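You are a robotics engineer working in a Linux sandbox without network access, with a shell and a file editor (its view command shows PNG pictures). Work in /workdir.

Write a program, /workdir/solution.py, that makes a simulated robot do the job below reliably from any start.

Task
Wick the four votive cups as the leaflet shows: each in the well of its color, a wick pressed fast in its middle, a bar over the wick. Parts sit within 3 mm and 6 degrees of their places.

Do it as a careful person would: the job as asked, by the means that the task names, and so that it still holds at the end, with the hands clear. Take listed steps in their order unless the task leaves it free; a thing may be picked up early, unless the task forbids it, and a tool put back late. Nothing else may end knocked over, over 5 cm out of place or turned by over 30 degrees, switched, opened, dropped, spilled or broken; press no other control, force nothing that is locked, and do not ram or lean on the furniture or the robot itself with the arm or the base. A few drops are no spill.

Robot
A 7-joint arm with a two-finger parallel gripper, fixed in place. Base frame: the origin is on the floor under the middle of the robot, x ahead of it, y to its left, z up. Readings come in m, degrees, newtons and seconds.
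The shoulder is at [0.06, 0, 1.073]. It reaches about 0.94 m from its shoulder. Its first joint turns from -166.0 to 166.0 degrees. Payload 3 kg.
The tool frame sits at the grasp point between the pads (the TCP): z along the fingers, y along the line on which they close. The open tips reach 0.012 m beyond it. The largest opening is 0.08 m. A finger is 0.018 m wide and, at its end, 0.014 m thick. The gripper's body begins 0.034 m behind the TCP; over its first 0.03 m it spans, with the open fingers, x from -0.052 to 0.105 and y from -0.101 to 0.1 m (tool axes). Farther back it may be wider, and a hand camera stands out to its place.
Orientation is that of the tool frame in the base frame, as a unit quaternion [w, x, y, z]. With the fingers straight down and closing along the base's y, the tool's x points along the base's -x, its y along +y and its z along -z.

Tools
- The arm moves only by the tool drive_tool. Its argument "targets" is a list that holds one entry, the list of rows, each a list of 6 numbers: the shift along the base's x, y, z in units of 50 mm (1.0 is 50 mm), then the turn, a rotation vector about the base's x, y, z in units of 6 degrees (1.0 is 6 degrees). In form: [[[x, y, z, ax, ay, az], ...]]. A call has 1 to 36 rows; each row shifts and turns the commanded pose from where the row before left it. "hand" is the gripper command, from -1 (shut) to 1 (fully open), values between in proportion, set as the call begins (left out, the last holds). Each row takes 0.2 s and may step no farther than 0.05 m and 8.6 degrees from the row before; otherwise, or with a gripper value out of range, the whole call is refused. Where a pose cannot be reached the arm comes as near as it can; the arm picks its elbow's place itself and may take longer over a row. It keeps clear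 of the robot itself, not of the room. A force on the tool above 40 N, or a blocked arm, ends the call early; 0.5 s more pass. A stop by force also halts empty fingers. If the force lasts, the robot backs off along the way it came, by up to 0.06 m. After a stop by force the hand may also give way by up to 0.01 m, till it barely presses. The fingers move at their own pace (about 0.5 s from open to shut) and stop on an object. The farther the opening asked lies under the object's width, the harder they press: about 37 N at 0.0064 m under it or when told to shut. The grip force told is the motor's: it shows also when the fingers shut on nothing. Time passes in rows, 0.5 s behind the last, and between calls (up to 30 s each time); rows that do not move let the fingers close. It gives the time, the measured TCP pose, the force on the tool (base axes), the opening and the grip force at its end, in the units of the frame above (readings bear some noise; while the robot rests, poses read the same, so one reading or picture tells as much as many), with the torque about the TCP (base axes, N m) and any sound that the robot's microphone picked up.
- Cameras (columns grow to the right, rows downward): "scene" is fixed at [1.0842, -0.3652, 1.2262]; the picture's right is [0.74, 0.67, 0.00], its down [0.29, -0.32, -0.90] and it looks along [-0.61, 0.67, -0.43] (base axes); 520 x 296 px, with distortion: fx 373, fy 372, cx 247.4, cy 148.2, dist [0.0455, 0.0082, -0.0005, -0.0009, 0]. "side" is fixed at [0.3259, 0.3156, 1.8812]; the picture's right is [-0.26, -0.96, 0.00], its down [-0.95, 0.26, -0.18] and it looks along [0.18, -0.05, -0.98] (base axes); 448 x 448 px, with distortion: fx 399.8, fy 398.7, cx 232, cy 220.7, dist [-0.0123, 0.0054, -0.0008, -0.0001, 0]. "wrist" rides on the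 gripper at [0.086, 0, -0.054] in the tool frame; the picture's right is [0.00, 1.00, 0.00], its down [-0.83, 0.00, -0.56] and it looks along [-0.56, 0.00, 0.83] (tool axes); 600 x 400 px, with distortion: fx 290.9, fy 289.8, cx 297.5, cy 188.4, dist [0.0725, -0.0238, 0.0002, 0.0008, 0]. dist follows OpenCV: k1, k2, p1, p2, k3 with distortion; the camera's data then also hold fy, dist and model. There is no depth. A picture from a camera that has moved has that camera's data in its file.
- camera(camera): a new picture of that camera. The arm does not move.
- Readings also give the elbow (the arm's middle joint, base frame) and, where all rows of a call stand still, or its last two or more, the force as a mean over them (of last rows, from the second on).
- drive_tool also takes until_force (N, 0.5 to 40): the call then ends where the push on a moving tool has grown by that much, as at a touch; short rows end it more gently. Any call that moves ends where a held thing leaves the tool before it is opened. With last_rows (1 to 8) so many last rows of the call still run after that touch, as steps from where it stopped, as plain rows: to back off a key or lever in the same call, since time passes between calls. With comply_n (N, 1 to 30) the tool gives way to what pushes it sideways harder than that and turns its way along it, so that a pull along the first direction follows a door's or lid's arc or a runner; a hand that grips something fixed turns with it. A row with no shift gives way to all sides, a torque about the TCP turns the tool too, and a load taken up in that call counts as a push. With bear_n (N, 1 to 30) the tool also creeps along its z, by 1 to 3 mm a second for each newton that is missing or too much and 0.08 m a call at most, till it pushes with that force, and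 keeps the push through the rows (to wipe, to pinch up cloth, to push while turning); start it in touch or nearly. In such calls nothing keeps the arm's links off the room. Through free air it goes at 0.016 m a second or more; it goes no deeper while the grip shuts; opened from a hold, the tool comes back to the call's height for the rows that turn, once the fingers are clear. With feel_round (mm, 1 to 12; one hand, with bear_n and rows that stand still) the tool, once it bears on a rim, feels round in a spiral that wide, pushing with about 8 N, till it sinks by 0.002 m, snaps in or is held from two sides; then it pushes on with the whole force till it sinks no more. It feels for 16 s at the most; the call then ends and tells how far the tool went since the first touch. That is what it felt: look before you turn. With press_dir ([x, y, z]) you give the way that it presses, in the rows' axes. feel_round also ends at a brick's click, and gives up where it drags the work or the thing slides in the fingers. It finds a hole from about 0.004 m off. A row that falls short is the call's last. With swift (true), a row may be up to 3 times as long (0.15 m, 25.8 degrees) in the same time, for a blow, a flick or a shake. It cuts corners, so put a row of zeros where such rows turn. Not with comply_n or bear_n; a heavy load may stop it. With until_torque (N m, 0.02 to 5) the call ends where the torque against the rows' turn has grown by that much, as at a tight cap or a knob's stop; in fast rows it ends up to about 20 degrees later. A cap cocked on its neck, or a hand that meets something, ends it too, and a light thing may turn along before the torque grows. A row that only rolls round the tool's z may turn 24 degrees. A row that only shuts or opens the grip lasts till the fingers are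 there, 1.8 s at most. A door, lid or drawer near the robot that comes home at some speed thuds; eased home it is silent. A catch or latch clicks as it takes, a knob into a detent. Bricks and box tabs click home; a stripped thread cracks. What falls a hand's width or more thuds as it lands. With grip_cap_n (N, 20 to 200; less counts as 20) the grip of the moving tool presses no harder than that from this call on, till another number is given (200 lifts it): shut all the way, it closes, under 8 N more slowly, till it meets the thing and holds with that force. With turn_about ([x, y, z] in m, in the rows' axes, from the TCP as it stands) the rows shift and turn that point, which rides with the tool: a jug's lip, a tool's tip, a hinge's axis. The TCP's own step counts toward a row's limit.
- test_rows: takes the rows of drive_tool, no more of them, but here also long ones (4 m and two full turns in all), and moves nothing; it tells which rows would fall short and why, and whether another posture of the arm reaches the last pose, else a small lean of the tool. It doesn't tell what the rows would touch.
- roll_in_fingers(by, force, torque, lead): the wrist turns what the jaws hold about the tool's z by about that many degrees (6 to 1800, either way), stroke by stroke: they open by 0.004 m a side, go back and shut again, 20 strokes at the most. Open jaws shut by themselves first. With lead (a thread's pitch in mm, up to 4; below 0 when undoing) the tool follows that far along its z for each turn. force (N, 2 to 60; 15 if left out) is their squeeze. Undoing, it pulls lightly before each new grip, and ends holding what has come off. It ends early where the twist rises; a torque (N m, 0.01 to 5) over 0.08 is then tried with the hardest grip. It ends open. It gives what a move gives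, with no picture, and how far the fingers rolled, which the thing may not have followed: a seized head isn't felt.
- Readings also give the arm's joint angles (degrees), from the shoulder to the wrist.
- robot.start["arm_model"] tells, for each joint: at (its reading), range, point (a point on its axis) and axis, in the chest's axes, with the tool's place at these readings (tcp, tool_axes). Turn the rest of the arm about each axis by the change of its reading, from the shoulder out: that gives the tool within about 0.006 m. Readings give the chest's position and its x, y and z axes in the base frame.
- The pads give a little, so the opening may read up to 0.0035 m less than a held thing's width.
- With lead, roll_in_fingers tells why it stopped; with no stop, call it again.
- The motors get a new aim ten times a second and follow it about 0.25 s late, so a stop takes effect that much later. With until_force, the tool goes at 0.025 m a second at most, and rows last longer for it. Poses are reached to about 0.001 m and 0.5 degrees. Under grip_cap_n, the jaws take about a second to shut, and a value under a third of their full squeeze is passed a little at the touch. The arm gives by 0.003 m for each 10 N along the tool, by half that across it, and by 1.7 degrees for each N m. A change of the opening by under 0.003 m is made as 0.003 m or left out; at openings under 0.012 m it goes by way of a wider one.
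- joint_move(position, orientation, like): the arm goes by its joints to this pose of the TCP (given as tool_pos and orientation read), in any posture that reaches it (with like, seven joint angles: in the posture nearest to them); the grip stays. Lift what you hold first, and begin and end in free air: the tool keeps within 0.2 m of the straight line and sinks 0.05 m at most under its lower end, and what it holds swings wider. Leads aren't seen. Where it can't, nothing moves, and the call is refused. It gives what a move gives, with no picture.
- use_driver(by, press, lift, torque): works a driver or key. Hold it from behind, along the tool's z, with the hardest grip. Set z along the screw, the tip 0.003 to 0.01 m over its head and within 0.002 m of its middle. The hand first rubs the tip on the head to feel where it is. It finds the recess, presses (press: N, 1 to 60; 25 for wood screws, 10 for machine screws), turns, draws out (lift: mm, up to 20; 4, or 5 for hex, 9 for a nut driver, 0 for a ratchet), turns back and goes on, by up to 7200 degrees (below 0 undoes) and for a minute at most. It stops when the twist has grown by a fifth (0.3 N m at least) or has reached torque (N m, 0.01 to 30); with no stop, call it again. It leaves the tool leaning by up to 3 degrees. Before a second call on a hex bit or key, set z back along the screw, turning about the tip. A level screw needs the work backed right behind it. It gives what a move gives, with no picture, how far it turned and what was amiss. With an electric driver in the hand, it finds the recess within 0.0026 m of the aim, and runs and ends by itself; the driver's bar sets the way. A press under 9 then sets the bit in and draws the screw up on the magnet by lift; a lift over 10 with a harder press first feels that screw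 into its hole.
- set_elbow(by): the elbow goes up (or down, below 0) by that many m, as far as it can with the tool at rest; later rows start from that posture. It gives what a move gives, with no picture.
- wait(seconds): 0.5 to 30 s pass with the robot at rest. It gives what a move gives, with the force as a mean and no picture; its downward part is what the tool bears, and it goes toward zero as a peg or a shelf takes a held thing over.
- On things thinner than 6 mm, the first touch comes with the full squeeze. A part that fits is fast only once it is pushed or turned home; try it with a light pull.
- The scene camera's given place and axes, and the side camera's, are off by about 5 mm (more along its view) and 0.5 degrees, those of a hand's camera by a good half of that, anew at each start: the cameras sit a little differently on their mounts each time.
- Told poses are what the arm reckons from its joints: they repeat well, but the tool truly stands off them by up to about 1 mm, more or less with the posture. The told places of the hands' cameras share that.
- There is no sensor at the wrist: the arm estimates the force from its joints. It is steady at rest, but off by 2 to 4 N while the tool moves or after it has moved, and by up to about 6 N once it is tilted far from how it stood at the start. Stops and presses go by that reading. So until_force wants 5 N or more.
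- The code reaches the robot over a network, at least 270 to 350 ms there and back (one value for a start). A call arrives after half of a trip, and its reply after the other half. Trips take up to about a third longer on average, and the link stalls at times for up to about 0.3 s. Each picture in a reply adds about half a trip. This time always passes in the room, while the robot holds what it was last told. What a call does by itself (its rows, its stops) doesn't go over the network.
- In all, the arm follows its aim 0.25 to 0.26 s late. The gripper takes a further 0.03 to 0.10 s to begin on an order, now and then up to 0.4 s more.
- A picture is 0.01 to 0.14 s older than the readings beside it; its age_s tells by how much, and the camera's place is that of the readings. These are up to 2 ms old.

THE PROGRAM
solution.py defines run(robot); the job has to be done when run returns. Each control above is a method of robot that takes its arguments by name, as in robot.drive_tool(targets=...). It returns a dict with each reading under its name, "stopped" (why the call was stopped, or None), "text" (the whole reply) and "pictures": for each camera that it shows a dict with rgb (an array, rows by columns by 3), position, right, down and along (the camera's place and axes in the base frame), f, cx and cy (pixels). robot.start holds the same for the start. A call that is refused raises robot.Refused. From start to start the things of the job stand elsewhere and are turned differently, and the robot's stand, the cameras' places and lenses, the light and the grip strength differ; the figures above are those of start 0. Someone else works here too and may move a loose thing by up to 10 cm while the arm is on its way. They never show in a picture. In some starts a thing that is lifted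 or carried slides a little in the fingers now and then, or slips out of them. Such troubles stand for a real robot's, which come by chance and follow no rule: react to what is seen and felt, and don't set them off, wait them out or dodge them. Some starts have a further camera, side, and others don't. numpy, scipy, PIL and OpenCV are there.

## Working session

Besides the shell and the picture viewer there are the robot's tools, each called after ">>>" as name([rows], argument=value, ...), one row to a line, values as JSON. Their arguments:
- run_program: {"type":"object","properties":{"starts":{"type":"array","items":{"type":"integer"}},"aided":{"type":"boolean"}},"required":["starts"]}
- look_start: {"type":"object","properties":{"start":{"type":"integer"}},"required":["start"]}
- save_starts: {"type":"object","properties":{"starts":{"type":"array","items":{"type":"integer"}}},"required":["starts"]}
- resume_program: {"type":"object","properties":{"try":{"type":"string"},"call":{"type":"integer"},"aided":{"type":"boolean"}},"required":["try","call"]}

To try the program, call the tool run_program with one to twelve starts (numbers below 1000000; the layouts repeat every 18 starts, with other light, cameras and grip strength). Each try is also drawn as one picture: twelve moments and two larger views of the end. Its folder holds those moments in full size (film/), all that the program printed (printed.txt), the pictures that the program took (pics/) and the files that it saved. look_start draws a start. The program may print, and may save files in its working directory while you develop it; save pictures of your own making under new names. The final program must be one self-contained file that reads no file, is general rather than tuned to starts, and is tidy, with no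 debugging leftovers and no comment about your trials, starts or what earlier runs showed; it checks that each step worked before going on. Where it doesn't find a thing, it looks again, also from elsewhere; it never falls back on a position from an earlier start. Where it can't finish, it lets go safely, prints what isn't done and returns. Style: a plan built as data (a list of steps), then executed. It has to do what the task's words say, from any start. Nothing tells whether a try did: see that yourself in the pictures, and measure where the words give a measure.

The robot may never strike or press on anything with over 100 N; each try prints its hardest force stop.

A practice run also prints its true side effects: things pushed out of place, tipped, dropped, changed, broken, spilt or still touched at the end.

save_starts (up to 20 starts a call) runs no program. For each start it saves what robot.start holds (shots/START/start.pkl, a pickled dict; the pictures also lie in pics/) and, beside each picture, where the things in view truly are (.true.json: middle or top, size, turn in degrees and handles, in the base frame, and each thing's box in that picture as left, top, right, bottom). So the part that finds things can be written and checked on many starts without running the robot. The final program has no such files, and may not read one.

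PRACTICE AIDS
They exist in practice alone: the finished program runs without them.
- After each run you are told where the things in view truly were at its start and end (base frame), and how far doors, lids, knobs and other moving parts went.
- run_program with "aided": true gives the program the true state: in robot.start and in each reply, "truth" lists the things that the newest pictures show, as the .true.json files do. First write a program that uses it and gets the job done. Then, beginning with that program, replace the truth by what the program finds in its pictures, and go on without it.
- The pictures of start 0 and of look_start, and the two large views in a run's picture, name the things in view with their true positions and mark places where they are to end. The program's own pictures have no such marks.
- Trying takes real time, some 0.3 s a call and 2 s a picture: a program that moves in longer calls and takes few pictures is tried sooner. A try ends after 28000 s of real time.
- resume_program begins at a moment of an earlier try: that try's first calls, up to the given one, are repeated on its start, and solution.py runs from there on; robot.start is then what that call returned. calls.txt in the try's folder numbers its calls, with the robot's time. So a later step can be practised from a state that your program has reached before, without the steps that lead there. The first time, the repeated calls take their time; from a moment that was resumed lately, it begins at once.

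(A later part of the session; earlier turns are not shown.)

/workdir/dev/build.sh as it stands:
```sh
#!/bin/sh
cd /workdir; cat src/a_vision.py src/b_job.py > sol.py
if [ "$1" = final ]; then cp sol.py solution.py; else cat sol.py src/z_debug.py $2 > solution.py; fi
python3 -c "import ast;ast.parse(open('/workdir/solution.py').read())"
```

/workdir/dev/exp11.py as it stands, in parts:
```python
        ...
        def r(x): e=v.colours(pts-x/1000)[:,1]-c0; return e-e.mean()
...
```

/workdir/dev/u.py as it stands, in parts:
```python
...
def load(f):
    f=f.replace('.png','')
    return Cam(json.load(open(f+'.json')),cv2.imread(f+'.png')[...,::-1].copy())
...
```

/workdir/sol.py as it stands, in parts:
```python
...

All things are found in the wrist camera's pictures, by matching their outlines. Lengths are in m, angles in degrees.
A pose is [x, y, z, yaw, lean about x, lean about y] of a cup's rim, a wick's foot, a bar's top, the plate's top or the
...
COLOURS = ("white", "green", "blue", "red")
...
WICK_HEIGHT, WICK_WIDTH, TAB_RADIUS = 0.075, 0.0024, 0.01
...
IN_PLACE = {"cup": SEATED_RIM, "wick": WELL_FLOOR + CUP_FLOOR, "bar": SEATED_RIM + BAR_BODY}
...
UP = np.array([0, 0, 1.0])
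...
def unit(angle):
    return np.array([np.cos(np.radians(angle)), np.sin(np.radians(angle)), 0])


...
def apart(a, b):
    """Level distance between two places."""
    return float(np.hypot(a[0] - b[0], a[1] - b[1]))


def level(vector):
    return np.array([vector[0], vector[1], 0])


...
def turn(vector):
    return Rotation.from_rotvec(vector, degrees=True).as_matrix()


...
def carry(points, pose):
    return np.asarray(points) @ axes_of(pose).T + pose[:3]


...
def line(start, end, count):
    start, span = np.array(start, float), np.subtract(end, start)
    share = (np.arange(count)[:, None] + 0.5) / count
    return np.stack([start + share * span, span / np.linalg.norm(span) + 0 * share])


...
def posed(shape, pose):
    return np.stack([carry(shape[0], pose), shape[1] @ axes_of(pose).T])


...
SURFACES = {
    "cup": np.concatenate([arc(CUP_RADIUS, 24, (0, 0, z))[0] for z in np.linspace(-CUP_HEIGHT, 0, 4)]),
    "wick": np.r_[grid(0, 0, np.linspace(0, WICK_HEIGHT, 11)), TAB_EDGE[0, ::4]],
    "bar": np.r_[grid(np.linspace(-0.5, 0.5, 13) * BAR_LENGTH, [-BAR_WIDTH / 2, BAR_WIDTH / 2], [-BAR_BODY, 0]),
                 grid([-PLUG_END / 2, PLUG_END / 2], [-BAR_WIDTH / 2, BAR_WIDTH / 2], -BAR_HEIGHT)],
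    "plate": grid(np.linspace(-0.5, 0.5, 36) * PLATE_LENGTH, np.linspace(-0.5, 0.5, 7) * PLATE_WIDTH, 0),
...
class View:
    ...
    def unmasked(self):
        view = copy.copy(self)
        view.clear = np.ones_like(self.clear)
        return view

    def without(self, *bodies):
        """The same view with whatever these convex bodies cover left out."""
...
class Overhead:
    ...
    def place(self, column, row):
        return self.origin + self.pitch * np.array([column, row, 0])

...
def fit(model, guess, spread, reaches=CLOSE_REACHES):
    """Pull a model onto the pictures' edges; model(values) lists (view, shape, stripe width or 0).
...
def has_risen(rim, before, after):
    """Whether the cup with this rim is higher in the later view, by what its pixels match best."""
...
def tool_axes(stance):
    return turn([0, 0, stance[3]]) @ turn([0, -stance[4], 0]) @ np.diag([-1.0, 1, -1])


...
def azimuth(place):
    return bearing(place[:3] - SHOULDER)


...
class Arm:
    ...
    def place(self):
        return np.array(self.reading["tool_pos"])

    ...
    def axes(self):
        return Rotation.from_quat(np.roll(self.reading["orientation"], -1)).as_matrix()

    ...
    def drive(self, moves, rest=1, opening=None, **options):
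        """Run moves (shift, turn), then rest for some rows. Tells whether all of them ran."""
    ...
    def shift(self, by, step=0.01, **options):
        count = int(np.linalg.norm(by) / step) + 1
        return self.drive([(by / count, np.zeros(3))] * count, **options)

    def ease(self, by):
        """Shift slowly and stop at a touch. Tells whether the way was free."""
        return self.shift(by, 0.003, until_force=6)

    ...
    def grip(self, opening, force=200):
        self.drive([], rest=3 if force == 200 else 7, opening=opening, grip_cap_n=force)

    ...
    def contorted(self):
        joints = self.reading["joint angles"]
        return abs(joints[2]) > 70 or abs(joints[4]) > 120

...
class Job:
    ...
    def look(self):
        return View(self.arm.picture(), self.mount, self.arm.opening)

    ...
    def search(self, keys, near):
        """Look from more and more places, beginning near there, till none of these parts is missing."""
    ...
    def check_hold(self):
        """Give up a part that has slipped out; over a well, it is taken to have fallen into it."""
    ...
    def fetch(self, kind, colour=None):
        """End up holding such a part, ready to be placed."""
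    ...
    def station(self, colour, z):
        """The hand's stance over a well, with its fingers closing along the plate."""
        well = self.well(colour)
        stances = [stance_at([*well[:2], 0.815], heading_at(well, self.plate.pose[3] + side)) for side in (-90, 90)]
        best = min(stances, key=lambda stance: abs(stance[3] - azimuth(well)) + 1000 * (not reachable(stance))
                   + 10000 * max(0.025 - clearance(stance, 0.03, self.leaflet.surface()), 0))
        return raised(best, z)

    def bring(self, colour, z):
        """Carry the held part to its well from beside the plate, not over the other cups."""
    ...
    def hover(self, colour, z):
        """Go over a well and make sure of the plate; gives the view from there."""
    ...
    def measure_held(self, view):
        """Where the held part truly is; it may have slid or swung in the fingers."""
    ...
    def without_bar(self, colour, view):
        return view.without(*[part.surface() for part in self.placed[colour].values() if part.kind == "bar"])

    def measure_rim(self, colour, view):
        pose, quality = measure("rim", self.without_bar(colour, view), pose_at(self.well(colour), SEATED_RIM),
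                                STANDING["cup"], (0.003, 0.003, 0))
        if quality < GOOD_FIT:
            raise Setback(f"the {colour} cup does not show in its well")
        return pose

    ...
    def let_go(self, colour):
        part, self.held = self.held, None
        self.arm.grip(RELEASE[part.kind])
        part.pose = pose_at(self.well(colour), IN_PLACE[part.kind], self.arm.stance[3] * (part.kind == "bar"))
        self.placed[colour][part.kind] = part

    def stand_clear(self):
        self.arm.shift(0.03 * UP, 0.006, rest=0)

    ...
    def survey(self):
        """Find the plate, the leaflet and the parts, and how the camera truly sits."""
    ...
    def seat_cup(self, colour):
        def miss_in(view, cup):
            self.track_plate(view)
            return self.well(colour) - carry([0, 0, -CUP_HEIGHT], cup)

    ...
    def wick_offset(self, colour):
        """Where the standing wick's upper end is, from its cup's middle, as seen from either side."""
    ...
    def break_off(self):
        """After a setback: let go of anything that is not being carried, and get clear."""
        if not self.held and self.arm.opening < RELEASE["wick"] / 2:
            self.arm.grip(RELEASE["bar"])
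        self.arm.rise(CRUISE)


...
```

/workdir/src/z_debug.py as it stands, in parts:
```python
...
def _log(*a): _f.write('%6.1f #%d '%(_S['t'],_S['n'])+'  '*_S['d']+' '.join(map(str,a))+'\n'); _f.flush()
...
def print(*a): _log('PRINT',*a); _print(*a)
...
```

```bash
cd /workdir && cat dev/t25.py; ls runs | tail -30; cat dev/exp11.py | head -60; python3 - <<'E'
import json
L=json.load(open('runs/046_start133/log.json'))
print(json.dumps(L[-30]['truth'][:4],indent=0)[:1800])
E
```

```text
import re,glob,json,sys,numpy as np,pickle
from scipy.spatial.transform import Rotation as R
rows=[]
num=lambda s:[float(x) for x in re.findall(r'-?[\d.]+(?:e-?\d+)?',s)]
for d in sorted(glob.glob('runs/046*')):
    A={int(r[0]):r for r in json.load(open(d+'/aim.json'))}; L={l['n']:l for l in json.load(open(d+'/log.json'))}
    lines=open(d+'/out.txt').read().split('\n'); wy=[]; cy=[]; by=[]
    for l in lines:
        m=re.search(r'm (wick|held cup|bar) q(\S+) d \[(.*?)\] tool \[(.*?)\]',l)
        if m and float(m[2])>0.6:
            t=num(m[4]); dd=num(m[3])
            if m[1]=='wick' and 60<t[2]<75 and abs(dd[2])>0.001: wy.append(t[1])
            if m[1]=='held cup': cy.append(t[1])
    print(d,'wick y',np.round(np.median(wy),2),np.round(np.std(wy),2),len(wy),'cup y',np.round(np.median(cy),2),np.round(np.std(cy),2))
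    for i,l in enumerate(lines):
        m=re.search(r'#(\d+)\s+PULL (\w+) (\w+) ([\d.]+) (\w+) \[(.*)\]',l)
        if not m: continue
        j=i
        while 'press_and_pull' not in lines[j] or '>' not in lines[j].split('press_and')[0]: j-=1
        n0=int(re.search(r'#(\d+)',lines[j])[1]); n1=int(m[1])
        r=[x for x in lines[j:i] if 'm rim' in x][0]; mm=re.search(r'd \[(.*?)\] tool \[(.*?)\]',r)
        cams=[n for n in range(n0+1,n1+1) if n in L]; b,a=L[cams[0]],L[cams[1]]
        ax=R.from_quat(np.roll(b['orientation'],-1)).as_matrix()
        e=np.array([A[n][1:4] for n in range(cams[0]-1,cams[1]) if n in A]); F=np.array([A[n][-1] for n in range(cams[0]-1,cams[1]) if n in A])
        lat=(e-e[0])@ax; z=num(m[6])
        rows.append(dict(s=int(d[-3:]),c=m[2],bar=m[3]=='True',f=float(m[4]),ok=z[1]-z[0]>0.0015,tool=num(mm[2]),d=np.array(num(mm[1])[:3])@ax,bw=np.median(wy),bc=np.median(cy),lat=lat,F=F-F[0],op=b['opening'],tilt=ax[2,:2]*57.3,rad=(lambda u:u/np.linalg.norm(u))(np.r_[np.array(b["tool_pos"][:2])-[0.06,0],0])@ax,r=np.hypot(b["tool_pos"][0]-0.06,b["tool_pos"][1])))
pickle.dump(rows,open('/tmp/rows.pkl','wb'))
def table(name,key,edges,sel=lambda r:r['f']>0):
    for bar in(0,1):
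        out=[]
        for lo,hi in zip(edges,edges[1:]):
            x=[r['ok'] for r in rows if sel(r) and r['bar']==bar and lo<=key(r)<hi]; out.append('%g..%g: %d/%d'%(lo,hi,sum(x),len(x)))
        print(name,'bar' if bar else '   ',' | '.join(out))
E9=[-9,-1,-.6,-.3,0,.3,.6,1,9]
table('dy-wick',lambda r:r['tool'][1]-r['bw'],E9); table('dy-cup ',lambda r:r['tool'][1]-r['bc'],E9); table('dx',lambda r:r['tool'][0],E9)
table('jit x',lambda r:r['lat'][-2][0],E9); table('jit y',lambda r:r['lat'][-2][1],E9)
table('jit',lambda r:np.hypot(*r['lat'][:-1,:2].T).max(),[0,.1,.2,.3,.5,.8,9])
table('liftjit',lambda r:np.hypot(*(r['lat'][-1,:2])),[0,.1,.2,.3,.5,.8,9])
table('F',lambda r:r['F'][:-1].max(),[0,1.5,2,2.5,3,4,5,20]); table('steps',lambda r:len(r['F'])-2,[0,2,3,4,5,7,12])
table('wellx',lambda r:r['d'][0],E9); table('welly',lambda r:r['d'][1],E9); table('z',lambda r:r['tool'][2],[30,35,35.5,36,36.5,40])
043_start124
043_start125
043_start126
043_start127
043_start128
043_start129
043_start130
043_start131
044_start120
044_start122
044_start126
044_start131
045_start120
045_start121
045_start122
045_start124
045_start126
045_start128
046_start132
046_start133
046_start134
046_start135
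046_start136
046_start137
046_start138
046_start139
046_start140
046_start141
047_start137
048_start137


# ---- bench: how the arm follows small commands, seen by the camera
def run(robot):
    a=Arm(robot); out=open('trials.txt','w'); s=stance_at([0.128,0.572,0.95],84)
    a.follow(sweep(a.stance,s)+sweep(s,stance_at([0.128,0.572,0.80],84),0.02))
    a.drive([],rest=5); p0=a.place; aim=np.zeros(3); v0=View(a.picture(),np.zeros(6),0.08); P=pose_at([0.128,0.572],0.76,-6)
    P=measure('plate',v0,P,FREE,(0.006,0.006,0))[0]; pts=carry(grid(np.linspace(-.1,.1,200),np.linspace(-.06,.06,120),0),P); pts=pts[v0.shows(pts)]; c0=v0.colours(pts)[:,1]; last=np.zeros(3); T=turn([0,0,-84])
    def go(tag,d,n=1,rest=2,**k):
        nonlocal aim,last
        d=T.T@np.array(d,float)/1000; aim=aim+d; a.drive([(d/n,np.zeros(3))]*n,rest=rest,**k); v=View(a.picture(),np.zeros(6),0.08); v.place,v.axes=v0.place,v0.axes
        def r(x): e=v.colours(pts-x/1000)[:,1]-c0; return e-e.mean()
        last=least_squares(r,aim*1000+1e-3,diff_step=None,x_scale=1,jac=lambda x:np.stack([(r(x+0.1*e)-r(x-0.1*e))/0.2 for e in np.eye(3)],1),max_nfev=8).x
        out.write('%s aim %s told-aim %s seen-aim %s F %s\n'%(tag,np.round(T@aim*1000,2),np.round(T@(a.place-p0-aim)*1000,1),np.round(T@(last-aim*1000),2),np.round(T@a.reading['force'],1))); out.flush()
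    for i in range(12): go('z',[0,0,0.25])
    for i in range(8): go('z',[0,0,-0.25])
    for i in range(8): go('y',[0,0.25,0])
    for i in range(8): go('x',[0.25,0,0])
    for s in(2,4):
        for i in range(3): go('up',[0,0,s]); go('dn',[0,0,-s])
[
{
"name": "pouring plate",
"centre": [
0.511,
0.427,
0.75
],
"size": [
0.35,
0.11,
0.02
],
"yaw": -45.0,
"tilt": 0,
"foot_top_z": [
0.74,
0.76
]
},
{
"name": "white votive cup",
"centre": [
0.429,
0.527,
0.778
],
"size": [
0.056,
0.056,
0.052
],
"yaw": -175.0,
"tilt": 0,
"foot_top_z": [
0.752,
0.804
]
},
{
"name": "votive wick",
"centre": [
0.488,
0.467,
0.795
],
"size": [
0.02,
0.02,
0.075
],
"yaw": -14.0,
"tilt": 0,
"foot_top_z": [
0.758,
0.833
]
},
{
"name": "centering bar",
"centre": [
0.61,
0.346,
0.806
],
"size": [
0.074,
0.016,
0.014
],
"yaw": -136.0,
"tilt": 0,
"foot_top_z": [
0.799,
0.813
]
}
]
```

```bash
cd /workdir && cat > dev/t26.py <<'E'
import re,glob,json,sys,numpy as np,collections
C=collections.defaultdict(list)
for d in sorted(glob.glob('runs/046*')):
    L={l['n']:l for l in json.load(open(d+'/log.json'))}
    for l in open(d+'/out.txt'):
        m=re.search(r'#(\d+)\s+PULL (\w+) (\w+) ([\d.]+) (\w+) \[(.*)\]',l)
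        if not m: continue
        n1=int(m[1]); cams=[n for n in sorted(L) if n<=n1][-2:]
        o=[]
        for n in cams:
            T=L[n]['truth']; cu=[t for t in T if m[2] in t['name']][0]; ws=[t for t in T if 'wick' in t['name']]
            if not ws: break
            w=min(ws,key=lambda t:np.hypot(*np.subtract(t['centre'],cu['centre'])[:2]))
            o.append((np.round(np.subtract(w['centre'],cu['centre'])*1000).tolist(),w['tilt'],cu['tilt'],round(w['yaw']-cu['yaw']),cu['foot_top_z'][0],w['foot_top_z'][0]))
        if len(o)==2: C[o[1][4]-o[0][4]>0.0015].append(o)
for k in C:
    print(k,len(C[k]))
    for i in(0,1):
        print(' ',i,collections.Counter(round(float(np.hypot(*o[i][0][:2])),1) for o in C[k]).most_common(),collections.Counter(o[i][1] for o in C[k]),collections.Counter(o[i][2] for o in C[k]))
    print(collections.Counter((round(o[1][4]-o[0][4],3),round(o[1][5]-o[0][5],3)) for o in C[k]))
for o in C[True][:25]: print(o)
E
python3 dev/t26.py
```

```text
True 77
  0 [(1.0, 35), (1.4, 21), (0.0, 17), (2.2, 2), (2.0, 2)] Counter({0: 71, 1: 6}) Counter({0: 77})
  1 [(1.0, 38), (1.4, 20), (0.0, 14), (2.2, 3), (2.0, 2)] Counter({0: 75, 1: 2}) Counter({0: 75, 1: 2})
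Counter({(0.003, 0.003): 56, (0.002, 0.003): 13, (0.004, 0.004): 4, (0.002, 0.002): 2, (0.003, 0.004): 2})
False 291
  0 [(1.0, 143), (1.4, 60), (0.0, 36), (2.0, 25), (2.2, 23), (3.0, 3), (3.2, 1)] Counter({0: 146, 1: 119, 2: 25, 3: 1}) Counter({0: 291})
  1 [(1.0, 135), (1.4, 61), (0.0, 39), (2.0, 34), (2.2, 20), (3.2, 1), (2.8, 1)] Counter({0: 157, 1: 111, 2: 23}) Counter({0: 291})
Counter({(0.0, 0.003): 156, (0.0, 0.004): 81, (0.0, 0.002): 41, (0.0, 0.001): 10, (0.0, 0.0): 2, (0.0, 0.005): 1})
[([-1.0, 1.0, 18.0], 0, 0, 95, 0.752, 0.758), ([-1.0, 1.0, 17.0], 0, 0, 95, 0.755, 0.761)]
[([0.0, 1.0, 18.0], 0, 0, -191, 0.752, 0.758), ([0.0, 1.0, 17.0], 0, 0, -191, 0.755, 0.761)]
[([-1.0, 0.0, 18.0], 0, 0, -72, 0.752, 0.758), ([-1.0, 0.0, 18.0], 0, 0, -72, 0.755, 0.761)]
[([1.0, 0.0, 18.0], 0, 0, 43, 0.752, 0.758), ([1.0, 1.0, 17.0], 0, 0, 43, 0.754, 0.761)]
[([1.0, 1.0, 18.0], 0, 0, 44, 0.752, 0.758), ([1.0, 1.0, 17.0], 0, 0, 44, 0.754, 0.761)]
[([0.0, 0.0, 18.0], 0, 0, -72, 0.752, 0.758), ([0.0, 0.0, 17.0], 0, 0, -72, 0.755, 0.761)]
[([0.0, 1.0, 18.0], 0, 0, -191, 0.752, 0.758), ([0.0, 1.0, 18.0], 0, 0, -191, 0.754, 0.76)]
[([-1.0, 1.0, 18.0], 1, 0, 94, 0.752, 0.758), ([-1.0, 0.0, 18.0], 0, 0, 94, 0.754, 0.76)]
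[([0.0, 0.0, 18.0], 0, 0, 160, 0.752, 0.758), ([-1.0, 0.0, 18.0], 0, 0, 160, 0.755, 0.761)]
[([0.0, 0.0, 18.0], 0, 0, -187, 0.752, 0.758), ([-1.0, 0.0, 17.0], 0, 0, -187, 0.755, 0.761)]
[([0.0, 1.0, 18.0], 0, 0, -127, 0.752, 0.758), ([-1.0, 0.0, 17.0], 0, 0, -127, 0.755, 0.761)]
[([1.0, 2.0, 18.0], 0, 0, -91, 0.752, 0.758), ([1.0, 2.0, 17.0], 0, 0, -91, 0.755, 0.761)]
[([-1.0, 1.0, 18.0], 0, 0, -91, 0.752, 0.758), ([0.0, 2.0, 17.0], 0, 0, -92, 0.754, 0.761)]
[([-1.0, 0.0, 18.0], 0, 0, -128, 0.752, 0.758), ([-1.0, 0.0, 17.0], 0, 0, -128, 0.754, 0.761)]
[([0.0, 0.0, 18.0], 0, 0, -188, 0.752, 0.758), ([-1.0, 0.0, 17.0], 0, 0, -187, 0.755, 0.761)]
[([0.0, 0.0, 18.0], 0, 0, 160, 0.752, 0.758), ([0.0, 0.0, 17.0], 0, 0, 160, 0.754, 0.761)]
[([0.0, 0.0, 18.0], 0, 0, 8, 0.752, 0.758), ([0.0, 0.0, 17.0], 0, 0, 8, 0.755, 0.761)]
[([1.0, 1.0, 18.0], 0, 0, 92, 0.752, 0.758), ([2.0, 1.0, 17.0], 0, 0, 92, 0.755, 0.761)]
[([1.0, 0.0, 18.0], 0, 0, -6, 0.752, 0.758), ([1.0, 0.0, 17.0], 0, 0, -6, 0.755, 0.761)]
[([0.0, 0.0, 18.0], 1, 0, 115, 0.752, 0.758), ([0.0, -1.0, 17.0], 1, 1, 115, 0.754, 0.761)]
[([1.0, 0.0, 18.0], 0, 0, 114, 0.752, 0.758), ([1.0, 0.0, 17.0], 0, 0, 114, 0.755, 0.761)]
[([1.0, 1.0, 18.0], 0, 0, -6, 0.752, 0.758), ([1.0, 0.0, 17.0], 0, 0, -6, 0.755, 0.761)]
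[([0.0, 0.0, 18.0], 0, 0, 8, 0.752, 0.758), ([0.0, 0.0, 17.0], 0, 0, 8, 0.755, 0.761)]
[([-1.0, 1.0, 18.0], 0, 0, -2, 0.752, 0.758), ([-1.0, 1.0, 17.0], 0, 0, -2, 0.755, 0.761)]
[([-1.0, 1.0, 18.0], 0, 0, -178, 0.752, 0.758), ([-1.0, 1.0, 17.0], 0, 0, -177, 0.755, 0.761)]
```

```bash
cd /workdir && ls runs | awk -F_ '{print $1}' | uniq -c | tail -14; cat dev/tr.py; for d in runs/041* runs/042* runs/043*; do if [ -f $d/trials.txt ]; then echo $d $(wc -l < $d/trials.txt); fi; done; python3 - <<'E'
import glob,json,collections
R=collections.defaultdict(list)
for f in sorted(glob.glob('runs/04[123]*/trials.txt')):
    for l in open(f):
        try: m,r=json.loads(l)
        except Exception: continue
        if m[0]=='G': R[tuple(m)].append((round(r[0][0]-r[0][3],1),r[0][1][-1],int(r[1])))
        elif m[0]=='R': R[tuple(m)].append((r[0],int(r[1])))
for k in R: print(k,sorted(R[k]))
E
```

```text
      4 035
      1 036
      6 037
      6 038
      5 039
     10 040
      6 041
     12 042
     12 043
      4 044
      6 045
     10 046
      1 047
      1 048
import sys,glob,json,collections
D=collections.defaultdict(lambda:collections.defaultdict(list))
for f in sorted(glob.glob(f'runs/{sys.argv[1]}_*/trials.txt')):
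    for l in open(f):
        m,r=json.loads(l); D[tuple(m)][f.split('/')[1][9:]].append(r)
for m,v in D.items():
    al=[r for x in v.values() for r in x if r]
    print(m,'%d/%d'%(sum(r[1] for r in al),len(al)),' | '.join(k+': '+' '.join('-' if r is None else ('T' if r[1] else 'f')+str(r[0][0] if isinstance(r[0],list) else r[0]) for r in x) for k,x in v.items()))
runs/041_start72 19
runs/041_start74 19
runs/041_start76 19
runs/041_start82 10
runs/041_start86 19
runs/041_start92 10
runs/042_start108 3
runs/042_start109 4
runs/042_start110 4
runs/042_start111 4
runs/042_start112 1
runs/042_start113 0
runs/042_start114 1
runs/042_start115 0
runs/042_start116 0
runs/042_start117 3
runs/042_start118 4
runs/042_start119 3
('G', 0, 0.828, 200) [(-0.5, 2.8, 1), (-0.4, 2.7, 0), (-0.2, 2.8, 0), (-0.2, 3.2, 1), (-0.2, 3.7, 0), (-0.1, 2.1, 1), (-0.1, 3.0, 0), (-0.1, 4.0, 0), (-0.1, 4.3, 0), (0.0, 2.6, 1), (0.1, 2.3, 0), (0.1, 4.3, 0), (0.2, 2.3, 1), (0.5, 3.2, 0), (0.5, 3.4, 1), (0.6, 2.3, 1)]
('G', 0, 0.828, 20) [(-1.1, 4.4, 0), (-0.8, 2.2, 1), (-0.4, 4.0, 0), (-0.3, 3.0, 0), (-0.3, 3.8, 1), (-0.1, 2.5, 0), (-0.1, 3.4, 1), (0.0, 3.0, 0), (-0.0, 4.1, 1), (0.1, 2.8, 0), (0.2, 2.2, 0), (0.3, 2.4, 0), (0.3, 2.4, 1), (0.4, 2.4, 1), (0.5, 2.7, 0), (0.7, 2.8, 1)]
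('G', 0, 0.84, 20) [(-1.5, 3.7, 1), (-0.7, 2.2, 1), (-0.6, 2.8, 1), (-0.5, 2.1, 1), (-0.4, 2.1, 0), (-0.4, 4.0, 1), (-0.2, 2.8, 1), (-0.1, 2.2, 1), (-0.1, 2.2, 1), (0.0, 3.4, 1), (0.1, 2.2, 1), (0.1, 2.5, 1), (0.1, 3.7, 0), (0.1, 4.2, 0), (0.5, 2.3, 1), (0.9, 3.3, 0)]
('G', 0.0008, 0.828, 20) [(-0.1, 2.4, 1), (0.0, 2.1, 0), (0.1, 2.6, 1), (0.2, 2.8, 1), (0.3, 2.1, 0), (0.3, 2.1, 1), (0.5, 3.5, 1), (0.9, 2.6, 0), (0.9, 3.1, 1), (1.0, 2.6, 0), (1.0, 3.2, 0), (1.1, 3.3, 0), (1.2, 2.6, 0), (1.3, 2.4, 0), (1.4, 2.5, 0), (1.5, 3.8, 0)]
('R', 1) [([2.1, [2.1]], 1), ([2.1, [2.9]], 1), ([2.1, [3.3]], 1), ([2.2, [2.7]], 1), ([2.2, [2.7]], 1), ([2.3, [2.4]], 0), ([2.4, [2.3]], 1), ([2.7, [2.1]], 0), ([2.7, [2.8]], 1), ([2.7, [3.0]], 1), ([2.9, [3.3]], 0), ([2.9, [3.8]], 1), ([3.1, [2.2]], 0), ([3.9, [2.6]], 1)]
('G', 0, 0.84, 200) [(-1.3, 2.2, 1), (-0.7, 3.5, 1), (-0.5, 2.5, 1), (-0.5, 3.0, 0), (-0.4, 2.1, 1), (-0.4, 3.9, 0), (-0.2, 2.5, 0), (-0.2, 3.4, 1), (-0.1, 2.2, 1), (-0.1, 2.3, 0), (-0.1, 2.5, 1), (0.0, 4.0, 0), (0.1, 2.6, 0), (0.2, 2.5, 1)]
('R', 0) [([2.1, []], 0), ([2.2, []], 0), ([2.3, []], 1), ([2.4, []], 0)]
```

```bash
cd /workdir && python3 - <<'E'
import json,glob,numpy as np
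np.set_printoptions(precision=2,suppress=True,linewidth=200)
for d in sorted(glob.glob('runs/046*')):
    A=np.array(json.load(open(d+'/aim.json'))); e=A[:,1:4]
    n=len(A); print(d,n,'stops',int(A[:,8].sum()),[ (np.round(np.median(e[i:i+n//6],0),1).tolist()) for i in range(0,n-n//6+1,n//6)], 'sd',np.std(e[n//3:n//2],0))
A=np.array(json.load(open('runs/046_start133/aim.json')))
print(A[200:260])
E
cat runs/048_start137/trials.txt | head -50
```

```text
runs/046_start132 502 stops 2 [[0.4, -0.3, 0.1], [2.3, -0.5, 1.8], [-0.6, -0.1, 0.2], [1.4, 0.6, 0.2], [1.6, 0.8, 0.4], [1.7, 1.1, 0.0]] sd [0.42 0.49 0.54]
runs/046_start133 492 stops 3 [[-0.3, -0.1, 0.4], [-1.0, 0.4, 0.4], [-2.0, 0.6, 0.4], [-0.8, 1.1, -0.6], [-1.2, 0.6, -0.4], [-1.6, 0.8, 0.2]] sd [0.3  0.43 0.47]
runs/046_start134 712 stops 4 [[0.8, -0.5, 0.5], [0.2, 0.2, -0.4], [0.3, -0.6, 0.7], [0.5, -0.4, 0.2], [0.1, -0.6, -0.1], [-0.1, -1.0, 0.5]] sd [0.43 0.35 0.59]
runs/046_start135 473 stops 3 [[0.5, 0.1, 0.5], [0.6, -0.2, 0.4], [0.6, 0.5, -0.2], [1.2, 1.6, -0.3], [0.0, -0.6, 1.0], [0.4, -0.8, 0.6]] sd [0.32 0.42 0.6 ]
runs/046_start136 483 stops 1 [[-0.9, 0.0, 0.0], [-0.1, 0.5, 0.8], [-1.0, -1.0, -0.1], [-1.5, -1.5, -1.6], [-0.3, 0.6, -0.2], [0.0, 1.1, 0.4]] sd [0.43 0.67 0.59]
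runs/046_start137 880 stops 2 [[0.8, -0.4, 0.8], [0.2, 0.2, 0.5], [0.1, 0.7, 1.6], [0.2, 1.0, 1.7], [0.4, 1.1, 1.6], [0.2, 0.4, 1.0]] sd [0.23 0.3  0.57]
runs/046_start138 594 stops 1 [[0.2, -1.4, -0.5], [1.0, -2.0, 0.3], [1.4, -1.9, 0.8], [0.8, -1.0, 0.3], [0.4, -0.2, 0.5], [0.4, -0.6, 0.5]] sd [0.37 0.33 0.48]
runs/046_start139 450 stops 2 [[0.3, -0.2, 0.3], [0.1, -1.4, 0.9], [0.0, -1.5, 1.8], [-0.2, -2.0, 2.2], [0.1, 0.1, 0.5], [0.0, 0.0, 0.2]] sd [0.27 0.28 0.42]
runs/046_start140 530 stops 8 [[0.8, 0.7, 0.5], [-1.4, -1.2, 0.3], [0.3, 0.0, -0.4], [0.1, 0.3, 1.0], [0.4, 0.3, 1.9], [0.2, 0.1, 1.4]] sd [0.69 0.48 6.99]
runs/046_start141 756 stops 2 [[-0.5, -0.3, 1.0], [0.0, -0.2, -2.0], [0.9, -0.1, 1.9], [2.3, 0.3, 2.2], [2.0, 0.5, 1.7], [1.6, 0.3, 1.4]] sd [0.9  0.56 0.99]
[[ 296.    -1.9    0.1    0.7    0.     0.    -0.5    3.     0.     2.5]
 [ 297.    -1.8    0.1    1.1    0.     0.    -0.5    3.     0.     5. ]
 [ 298.    -2.     0.    -0.2    0.     0.     4.1    2.     0.     0.7]
 [ 300.    -2.     0.4    0.1    0.     0.    10.     3.     0.     0.4]
 [ 301.    -2.1    0.2   -0.3    0.     0.   -11.5    4.     0.     2.7]
 [ 302.    -2.2    0.3   -0.2    0.     0.     0.     3.     0.     2.8]
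 [ 303.    -2.     0.6    0.1   -0.1   -0.4   -1.3    3.     0.     2.7]
 [ 304.    -2.     0.6    0.1    0.     0.     0.     7.     0.     2.8]
 [ 306.    -2.     0.6    0.6    0.     0.    -0.5    3.     0.     2.7]
 [ 307.    -1.9    0.6    1.     0.     0.    -0.5    3.     0.     5.3]
 [ 308.    -2.2    0.5   -0.4    0.     0.     4.1    2.     0.     0.2]
 [ 310.    -2.     0.6   -0.2    0.     0.     0.     3.     0.     1.1]
 [ 311.    -2.2    0.9   -0.2    0.     0.    30.     6.     0.     0.2]
 [ 312.    -2.6    0.7    0.4  145.2 -210.   -13.6   12.     0.     1.1]
 [ 314.    -2.5    0.3    0.4    0.2    0.1  -65.6    6.     0.     1.4]
 [ 316.    -2.3    0.1    0.5   -0.2    0.2    0.     2.     0.     1.4]
 [ 317.    -2.1    0.2    1.1   -0.2    0.1  -35.1   13.     0.     1.6]
 [ 319.    -2.     0.2    1.1    0.     0.     0.     3.     0.     1.6]
 [ 320.    -2.3    0.2    0.9    0.     0.    20.     3.     0.     1.1]
 [ 321.    -1.8    0.3    0.6 -407.1  312.3  105.1   32.     0.     0.6]
 [ 322.    -2.     0.3    0.5   79.    78.9    0.3    9.     0.     1.8]
 [ 324.    -1.7    0.1    0.4   28.5  -28.4  -12.9    4.     0.     1. ]
 [ 326.    -1.8    0.3    0.5  -56.7   57.     0.1    6.     0.     1. ]
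 [ 328.    -2.2    0.6    0.7   28.3  -28.6   -0.1    3.     0.     1.7]
 [ 329.    -1.8    0.2    0.5    0.     0.   -11.     3.     0.     2.1]
 [ 331.    -2.1    0.2    0.6   -0.6   -1.5    0.     2.     0.     1.5]
 [ 333.    -1.6   -0.1    0.5    1.1    0.8    0.     2.     0.     0.9]
 [ 335.    -2.4    0.8    0.5   -0.2    0.5    0.     2.     0.     0.6]
 [ 337.    -1.5    0.3    1.3   -0.3   -1.3    0.     2.     0.     0.4]
 [ 339.    -2.     0.5    1.    -0.     1.1    0.     2.     0.     0.7]
 [ 340.    -2.3    0.8    1.9    0.     0.   -43.1   16.     0.     4.6]
 [ 341.    -2.3    0.7    0.9    0.     0.     0.     3.     0.     1.8]
 [ 342.    -2.1    0.6    0.3    0.     0.    30.     6.     0.    -0.2]
 [ 343.    -2.2    0.5    0.1    0.4    0.1   37.4    7.     0.     1.7]
 [ 345.    -2.    -0.4    0.7  230.2 -439.5  -25.3   18.     0.     2.2]
 [ 347.    -2.3    0.5    0.7   -0.3    0.6  -65.6    6.     0.     1.3]
 [ 349.    -1.5   -0.2    0.5    0.1   -0.9    0.     2.     0.     1.3]
 [ 350.    -2.2    0.6    0.6   -0.8    0.7  -34.8   13.     0.     2.8]
 [ 352.    -2.2    0.6    0.9    0.     0.     0.     3.     0.     3.3]
 [ 353.    -2.6    1.1    0.4    0.     0.    20.     3.     0.    -0.4]
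 [ 354.    -2.8    1.     0.6 -247.8  298.9  105.6   24.     0.     1.1]
 [ 355.    -2.5    0.6    0.6   79.8   79.    -0.2    9.     0.     0.1]
 [ 357.    -2.1    0.9    0.3   27.9  -28.1  -13.     4.     0.     0.7]
 [ 359.    -2.3    0.2    1.5  -56.7   56.4    0.3    6.     0.     0.2]
 [ 361.    -2.6    0.9    1.    28.3  -27.6   -1.2    2.     0.     0.2]
 [ 362.    -2.3    0.7    0.7    0.     0.   -11.     3.     0.     1.9]
 [ 364.    -2.1    0.9    0.8   -0.2   -0.2    0.     2.     0.     1.9]
 [ 365.    -1.9    1.3    1.     0.     0.   -41.5   15.     0.     3.2]
 [ 366.    -1.9    1.     0.7    0.     0.     0.     3.     0.     1.5]
 [ 367.    -1.8    0.8    1.1    0.     0.    30.     6.     0.    -0.5]
 [ 368.    -1.6    1.1    0.9   -0.3   -0.4   35.9    7.     0.     0.5]
 [ 370.    -1.7    0.5    0.5  145.5 -262.9  -25.3   15.     0.     1.2]
 [ 372.    -1.6    0.6    0.6    1.     0.2  -64.6    6.     0.     1.2]
 [ 374.    -1.6    1.2    0.7   -0.1   -0.5    0.     2.     0.     1.2]
 [ 375.    -1.4    0.8    0.8   -0.1   -0.6  -35.2   13.     0.     1.4]
 [ 377.    -1.3    0.9    1.2    0.     0.     0.     3.     0.     2.1]
 [ 378.    -1.6    1.7    1.2    0.     0.    20.     3.     0.    -1.4]
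 [ 379.    -1.5    1.3    1.7 -165.3  122.9  105.    15.     0.     0.2]
 [ 380.    -1.9    0.8    1.2   79.4   79.3   -0.5    9.     0.     1.2]
 [ 382.    -1.6    1.1    1.3   28.7  -27.7  -12.5    4.     0.     0.6]]
z aim [0.   0.   0.25] told-aim [ 0.   0.  -0.2] seen-aim [ 0.01 -0.03 -0.24] F [-0.3  0.1 -0.5]
z aim [0.  0.  0.5] told-aim [ 0.   0.  -0.5] seen-aim [ 0.01 -0.02 -0.49] F [-0.3  0.1 -0.4]
z aim [0.   0.   0.75] told-aim [ 0.   0.  -0.8] seen-aim [ 0.01 -0.   -0.75] F [-0.3  0.1 -0.4]
z aim [0. 0. 1.] told-aim [ 0.  0. -1.] seen-aim [ 0.   -0.   -0.99] F [-0.3 -0.  -0.4]
z aim [0.   0.   1.25] told-aim [ 0.3 -0.2 -0.3] seen-aim [ 0.01 -0.   -0.29] F [-0.3 -0.4 -0.9]
z aim [0.  0.  1.5] told-aim [ 0.3 -0.2 -0.6] seen-aim [ 0.01 -0.02 -0.51] F [-0.2 -0.4 -1. ]
z aim [0.   0.   1.75] told-aim [ 0.3 -0.2 -0.8] seen-aim [ 0.01 -0.02 -0.76] F [-0.2 -0.4 -0.9]
z aim [0. 0. 2.] told-aim [ 0.3 -0.2 -1.1] seen-aim [ 0.01 -0.01 -1.02] F [-0.2 -0.4 -0.9]
z aim [0.   0.   2.25] told-aim [ 0.3 -0.2 -1.3] seen-aim [ 0.01 -0.01 -1.27] F [-0.3 -0.4 -0.9]
z aim [0.  0.  2.5] told-aim [ 0.1 -0.3 -0.5] seen-aim [ 0.01 -0.04 -0.56] F [-0.1 -0.4 -1.3]
z aim [0.   0.   2.75] told-aim [ 0.1 -0.3 -0.7] seen-aim [ 0.03 -0.02 -0.78] F [ 0.1 -0.5 -1.2]
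z aim [0. 0. 3.] told-aim [ 0.1 -0.3 -1. ] seen-aim [ 0.03 -0.04 -1.03] F [-0.  -0.5 -1.2]
z aim [0.   0.   2.75] told-aim [ 0.1 -0.3 -0.7] seen-aim [ 0.03 -0.02 -0.79] F [-0.1 -0.4 -1.3]
z aim [0.  0.  2.5] told-aim [ 0.1 -0.3 -0.5] seen-aim [ 0.03 -0.03 -0.53] F [-0.  -0.5 -1.2]
z aim [0.   0.   2.25] told-aim [ 0.1 -0.3 -0.2] seen-aim [ 0.03 -0.04 -0.29] F [ 0.  -0.4 -1.2]
z aim [0. 0. 2.] told-aim [ 0.1  0.  -1.3] seen-aim [ 0.04 -0.04 -0.99] F [-0.2 -0.4 -0.4]
z aim [0.   0.   1.75] told-aim [ 0.1  0.  -1. ] seen-aim [ 0.03 -0.03 -0.75] F [-0.1 -0.5 -0.3]
z aim [0.  0.  1.5] told-aim [ 0.1  0.  -0.8] seen-aim [ 0.03 -0.03 -0.5 ] F [-0.1 -0.5 -0.4]
z aim [0.   0.   1.25] told-aim [ 0.1  0.  -0.5] seen-aim [ 0.03 -0.05 -0.25] F [-0.1 -0.5 -0.4]
z aim [0. 0. 1.] told-aim [ 0.1  0.  -0.3] seen-aim [ 0.03 -0.05 -0.  ] F [-0.1 -0.5 -0.5]
y aim [0.   0.25 1.  ] told-aim [ 0.1 -0.2 -0.3] seen-aim [ 0.03 -0.29  0.  ] F [-0.2 -0.5 -0.5]
y aim [0.  0.5 1. ] told-aim [ 0.2  0.2 -0.1] seen-aim [ 0.25  0.39 -0.02] F [-0.7 -0.9 -0.9]
y aim [0.   0.75 1.  ] told-aim [ 0.2 -0.  -0.1] seen-aim [0.25 0.12 0.01] F [-0.6 -0.9 -0.9]
y aim [0. 1. 1.] told-aim [ 0.2 -0.3  0. ] seen-aim [ 0.25 -0.12  0.01] F [-0.6 -0.9 -0.9]
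y aim [0.   1.25 1.  ] told-aim [ 0.2 -0.5 -0.1] seen-aim [ 0.25 -0.37  0.02] F [-0.7 -0.8 -0.9]
y aim [0.  1.5 1. ] told-aim [-0.6 -0.4  0. ] seen-aim [-0.71 -0.42  0.05] F [-0.4 -0.8 -0.9]
y aim [0.   1.75 1.  ] told-aim [-0.3  0.2 -0.3] seen-aim [-0.52  0.22  0.06] F [-0.5 -1.  -0.3]
y aim [0. 2. 1.] told-aim [-0.3 -0.1 -0.2] seen-aim [-0.51 -0.04  0.09] F [-0.6 -1.1 -0.3]
x aim [0.25 2.   1.  ] told-aim [-0.5 -0.1 -0.2] seen-aim [-0.76 -0.04  0.08] F [-0.5 -0.9 -0.3]
x aim [0.5 2.  1. ] told-aim [-0.8 -0.1 -0.2] seen-aim [-1.01 -0.03  0.09] F [-0.6 -1.  -0.2]
x aim [0.75 2.   1.  ] told-aim [-0.2 -0.2 -0.1] seen-aim [-0.31 -0.29  0.07] F [-0.8 -0.3 -0.5]
x aim [1. 2. 1.] told-aim [-0.4 -0.2  0. ] seen-aim [-0.55 -0.29  0.08] F [-0.9 -0.3 -0.5]
x aim [1.25 2.   1.  ] told-aim [-0.6 -0.2  0. ] seen-aim [-0.8  -0.27  0.08] F [-0.8 -0.3 -0.4]
x aim [1.5 2.  1. ] told-aim [-0.9 -0.2  0. ] seen-aim [-1.05 -0.27  0.08] F [-0.9 -0.4 -0.4]
x aim [1.75 2.   1.  ] told-aim [-1.1 -0.2  0. ] seen-aim [-1.3  -0.26  0.08] F [-0.9 -0.4 -0.5]
x aim [2. 2. 1.] told-aim [-0.3 -0.3 -0.1] seen-aim [-0.62 -0.48  0.  ] F [-1.3 -0.3 -0.5]
up aim [2. 2. 3.] told-aim [-0.5 -0.4 -0.5] seen-aim [-0.54 -0.45 -0.55] F [-1.1 -0.4 -1.1]
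dn aim [2. 2. 1.] told-aim [-0.5 -0.5 -0.6] seen-aim [-0.59 -0.5  -0.46] F [-0.7 -1.4 -0.1]
up aim [2. 2. 3.] told-aim [-0.4 -0.4 -0.8] seen-aim [-0.56 -0.45 -0.59] F [-1.2 -0.8 -1.5]
dn aim [2. 2. 1.] told-aim [-0.5 -0.5 -0.6] seen-aim [-0.57 -0.51 -0.44] F [-0.8 -0.9 -0.2]
up aim [2. 2. 3.] told-aim [-0.6 -0.4 -0.4] seen-aim [-0.55 -0.48 -0.58] F [-1.4 -0.7 -1.2]
dn aim [2. 2. 1.] told-aim [-0.5 -0.4 -0.7] seen-aim [-0.55 -0.54 -0.42] F [-0.3 -1.  -0.2]
up aim [2. 2. 5.] told-aim [-0.6 -0.4 -0.7] seen-aim [-0.6  -0.47 -0.73] F [-1.4 -0.3 -1.1]
dn aim [2. 2. 1.] told-aim [-0.5 -0.5 -0.8] seen-aim [-0.66 -0.54 -0.55] F [-0.4  0.2 -0.1]
up aim [2. 2. 5.] told-aim [-0.4 -0.3 -0.5] seen-aim [-0.61 -0.5  -0.76] F [-1.  -0.2 -1.3]
dn aim [2. 2. 1.] told-aim [-0.7 -0.5 -0.7] seen-aim [-0.68 -0.53 -0.54] F [-0.4  0.8  0.9]
up aim [2. 2. 5.] told-aim [-0.5 -0.5 -0.3] seen-aim [-0.65 -0.45 -0.39] F [-0.7  0.3 -1.6]
dn aim [2. 2. 1.] told-aim [-0.4 -0.1 -0.5] seen-aim [-0.55 -0.3  -0.41] F [-0.8  0.  -0.2]
```

```bash
cd /workdir
cat > dev/exp12.py <<'E'


# ---- bench: top presses and repeated pull checks
import random
Z3=np.zeros(3)
def _tn(name,p):
    ts=sorted((t for t in _S['truth'] if name in t['name']),key=lambda t:apart(t['centre'],p)); return ts[0] if ts else None
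def servo(j,a,miss_in):
    for tol in(0.4,0.5,0.6,0.7,0.8,1.0):
        v=j.look(); pose=j.measure_held(v); miss=level(miss_in(v.without(carry(SURFACES[j.held.kind],pose)),pose))
        if np.linalg.norm(miss)<tol/1000: break
        a.shift(miss*(0.8 if np.linalg.norm(miss)<0.0015 else 1),0.004)
    _log('servo',tol,np.round(miss*1000,2)); return pose
def setup(robot,c):
    j=Job(robot); a=j.arm; j.survey()
    for _ in range(3):
        try: j.seat_cup(c); break
        except Setback as e: print(e); j.break_off()
    for _ in range(3):
        try:
            j.fetch('wick'); j.bring(c,0.89)
            wick=servo(j,a,lambda view,wick:j.measure_rim(c,view)[:3]-wick[:3])
            a.shift((IN_PLACE['wick']+0.016-wick[2])*UP,0.01); a.ease(-0.014*UP); j.let_go(c); j.stand_clear(); break
        except Setback as e: print(e); j.break_off()
    return j,a
def aim(j,a,c):
    j.hover(c,0.885); off=j.wick_offset(c); a.shift(j.station(c,0.86)[:3]-a.place,0.02,opening=0.016)
    _log('OFFSET',np.round(off*1000,2)); return level(j.measure_rim(c,j.look())[:3]+off)
def rod_y(j,a,w):
    v=j.look(); y=v.tool_axes[:,1]; p0=w+0.758*UP; R=line([0,0,0.058],[0,0,0.069],14)
    s,q=fit(lambda s:[(v.unmasked(),posed(R,np.r_[p0+s[0]*y,0,0,0]),WICK_WIDTH)],np.zeros(1),[0.003],(8,6,4,2,1.5))
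    return float((p0+s[0]*y+0.066*UP-v.tool)@y),q,v
def top(j,a,w,target,k,lean):
    side=level(a.axes[:,1]); roll=lean*level(a.axes[:,0]); tw=k*unit(azimuth(w)+90)
    if a.place[2]<0.848: a.shift((0.85-a.place[2])*UP,0.005,rest=0)
    a.drive([(w+0.015*side+0.85*UP-a.place,roll-3*tw),(-0.002*UP,Z3)],rest=2); f0=np.array(a.reading['force']); F=[]; n=0
    for n in range(1,9):
        a.drive([(-0.001*UP,tw)],rest=2); F.append(np.round((a.reading['force']-f0)@turn([0,0,azimuth(w)]),1).tolist())
        if F[-1][2]>=target: break
    z=a.place[2]; a.drive([(0.001*UP,-tw)]*3+[(0.003*UP,(n-6)*-tw-roll)],rest=0)
    return F,round(z,4)
def check(j,a,c,w,jit,back,crush=False):
    if apart(a.place,w)>0.004: a.shift(level(w-a.place),0.008,rest=0)
    a.shift(w+0.840*UP-a.place if apart(a.place,w)>0.002 or a.place[2]>0.845 else (0.840-a.place[2])*UP,0.005)
    y,q,v=rod_y(j,a,w)
    if abs(y-jit)>0.0005 and q>0.4: a.shift((y-jit)*level(a.axes[:,1])); y,q,v=rod_y(j,a,w)
    t0=_tn('wick',w); c0=_tn(c,w); a.grip(0,20); op=a.opening
    if crush: a.shift(-0.005*UP,0.002,rest=2); a.shift(0.005*UP,0.005,rest=0)
    a.drive([(0.003*UP,Z3)],rest=2); yh,qh,v2=rod_y(j,a,w); cu=_tn(c,w); ok=cu['foot_top_z'][0]>0.7528
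    try: b=j.without_bar(c,v); seen=has_risen(j.measure_rim(c,b),b,j.without_bar(c,v2))
    except Setback: seen=None
    if not ok:
        miss=(level(j.measure_rim(c,v2)[:3]-a.place)@a.axes[:,1])-yh
        if abs(miss)>0.0006: a.shift(miss*level(a.axes[:,1]))
        back=2
    if back: a.drive([(-0.001*UP,Z3)]*back,rest=2)
    a.drive([],rest=3,opening=0.016,grip_cap_n=200)
    return dict(ok=bool(ok),seen=seen,y=round(y*1000,2),yh=round(yh*1000,2),q=[round(q,2),round(qh,2)],back=back,op=op,tilt=t0['tilt'],off=np.round(np.subtract(t0['centre'],c0['centre'])[:2]*1000).tolist())
def put_bar(j,a,c):
    j.fetch('bar'); j.bring(c,0.885); off=j.wick_offset(c); a.shift(j.station(c,0.872)[:3]-a.place,0.02,rest=0); a.shift(-0.011*UP,0.006); j.check_hold()
    bar=servo(j,a,lambda view,bar:j.measure_rim(c,view)[:3]+off-carry([0,0,-0.007],bar))
    a.ease((IN_PLACE['bar']-bar[2]+0.001)*UP); j.let_go(c); j.stand_clear(); _log('OFFSET',np.round(off*1000,2))
def _run(robot):
    rnd=random.Random(int(sum(robot.start['joint angles'])*1000)+int(robot.start['pictures']['wrist']['rgb'].sum())); c=rnd.choice(COLOURS); j,a=setup(robot,c); out=open('trials.txt','w'); w=aim(j,a,c)
    def note(**k): out.write(_json.dumps(dict(k,bar='bar' in j.placed[c],t=_S['t']))+'\n'); out.flush()
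    fast=False; reps=0; t0=_S['t']
    while _S['t']<t0+900:
        if fast and _S['t']>t0+330 and 'bar' not in j.placed[c]:
            j.stand_clear()
            for _ in range(3):
                try: put_bar(j,a,c); break
                except Setback as e: print(e); j.break_off()
            w=aim(j,a,c); r=check(j,a,c,w,0,rnd.choice([0,2,3])); note(kind='bar',**r); reps=0
        elif not fast:
            target=rnd.choice([0.8,1.5,1.5,2.2,3,4.5]); k=rnd.choice([0,0,1,1,-1,2]); lean=rnd.choice([-2,-1,0,1,2]); F,z=top(j,a,w,target,k,lean)
            r=check(j,a,c,w,0,rnd.choice([0,2,3])); note(kind='top',k=k,F=F,z=z,lean=lean,**r); reps=0
        elif reps<3:
            prev=r['back']; r=check(j,a,c,w,rnd.choice([0,0,0.0008,-0.0008]),rnd.choice([0,2,3])); note(kind='again',prev=prev,**r); reps+=1
        else:
            r=check(j,a,c,w,0,0,True); note(kind='crush',**r)
        fast=r['ok']
E
sh dev/build.sh x dev/exp12.py
```

```text
(no output)
```

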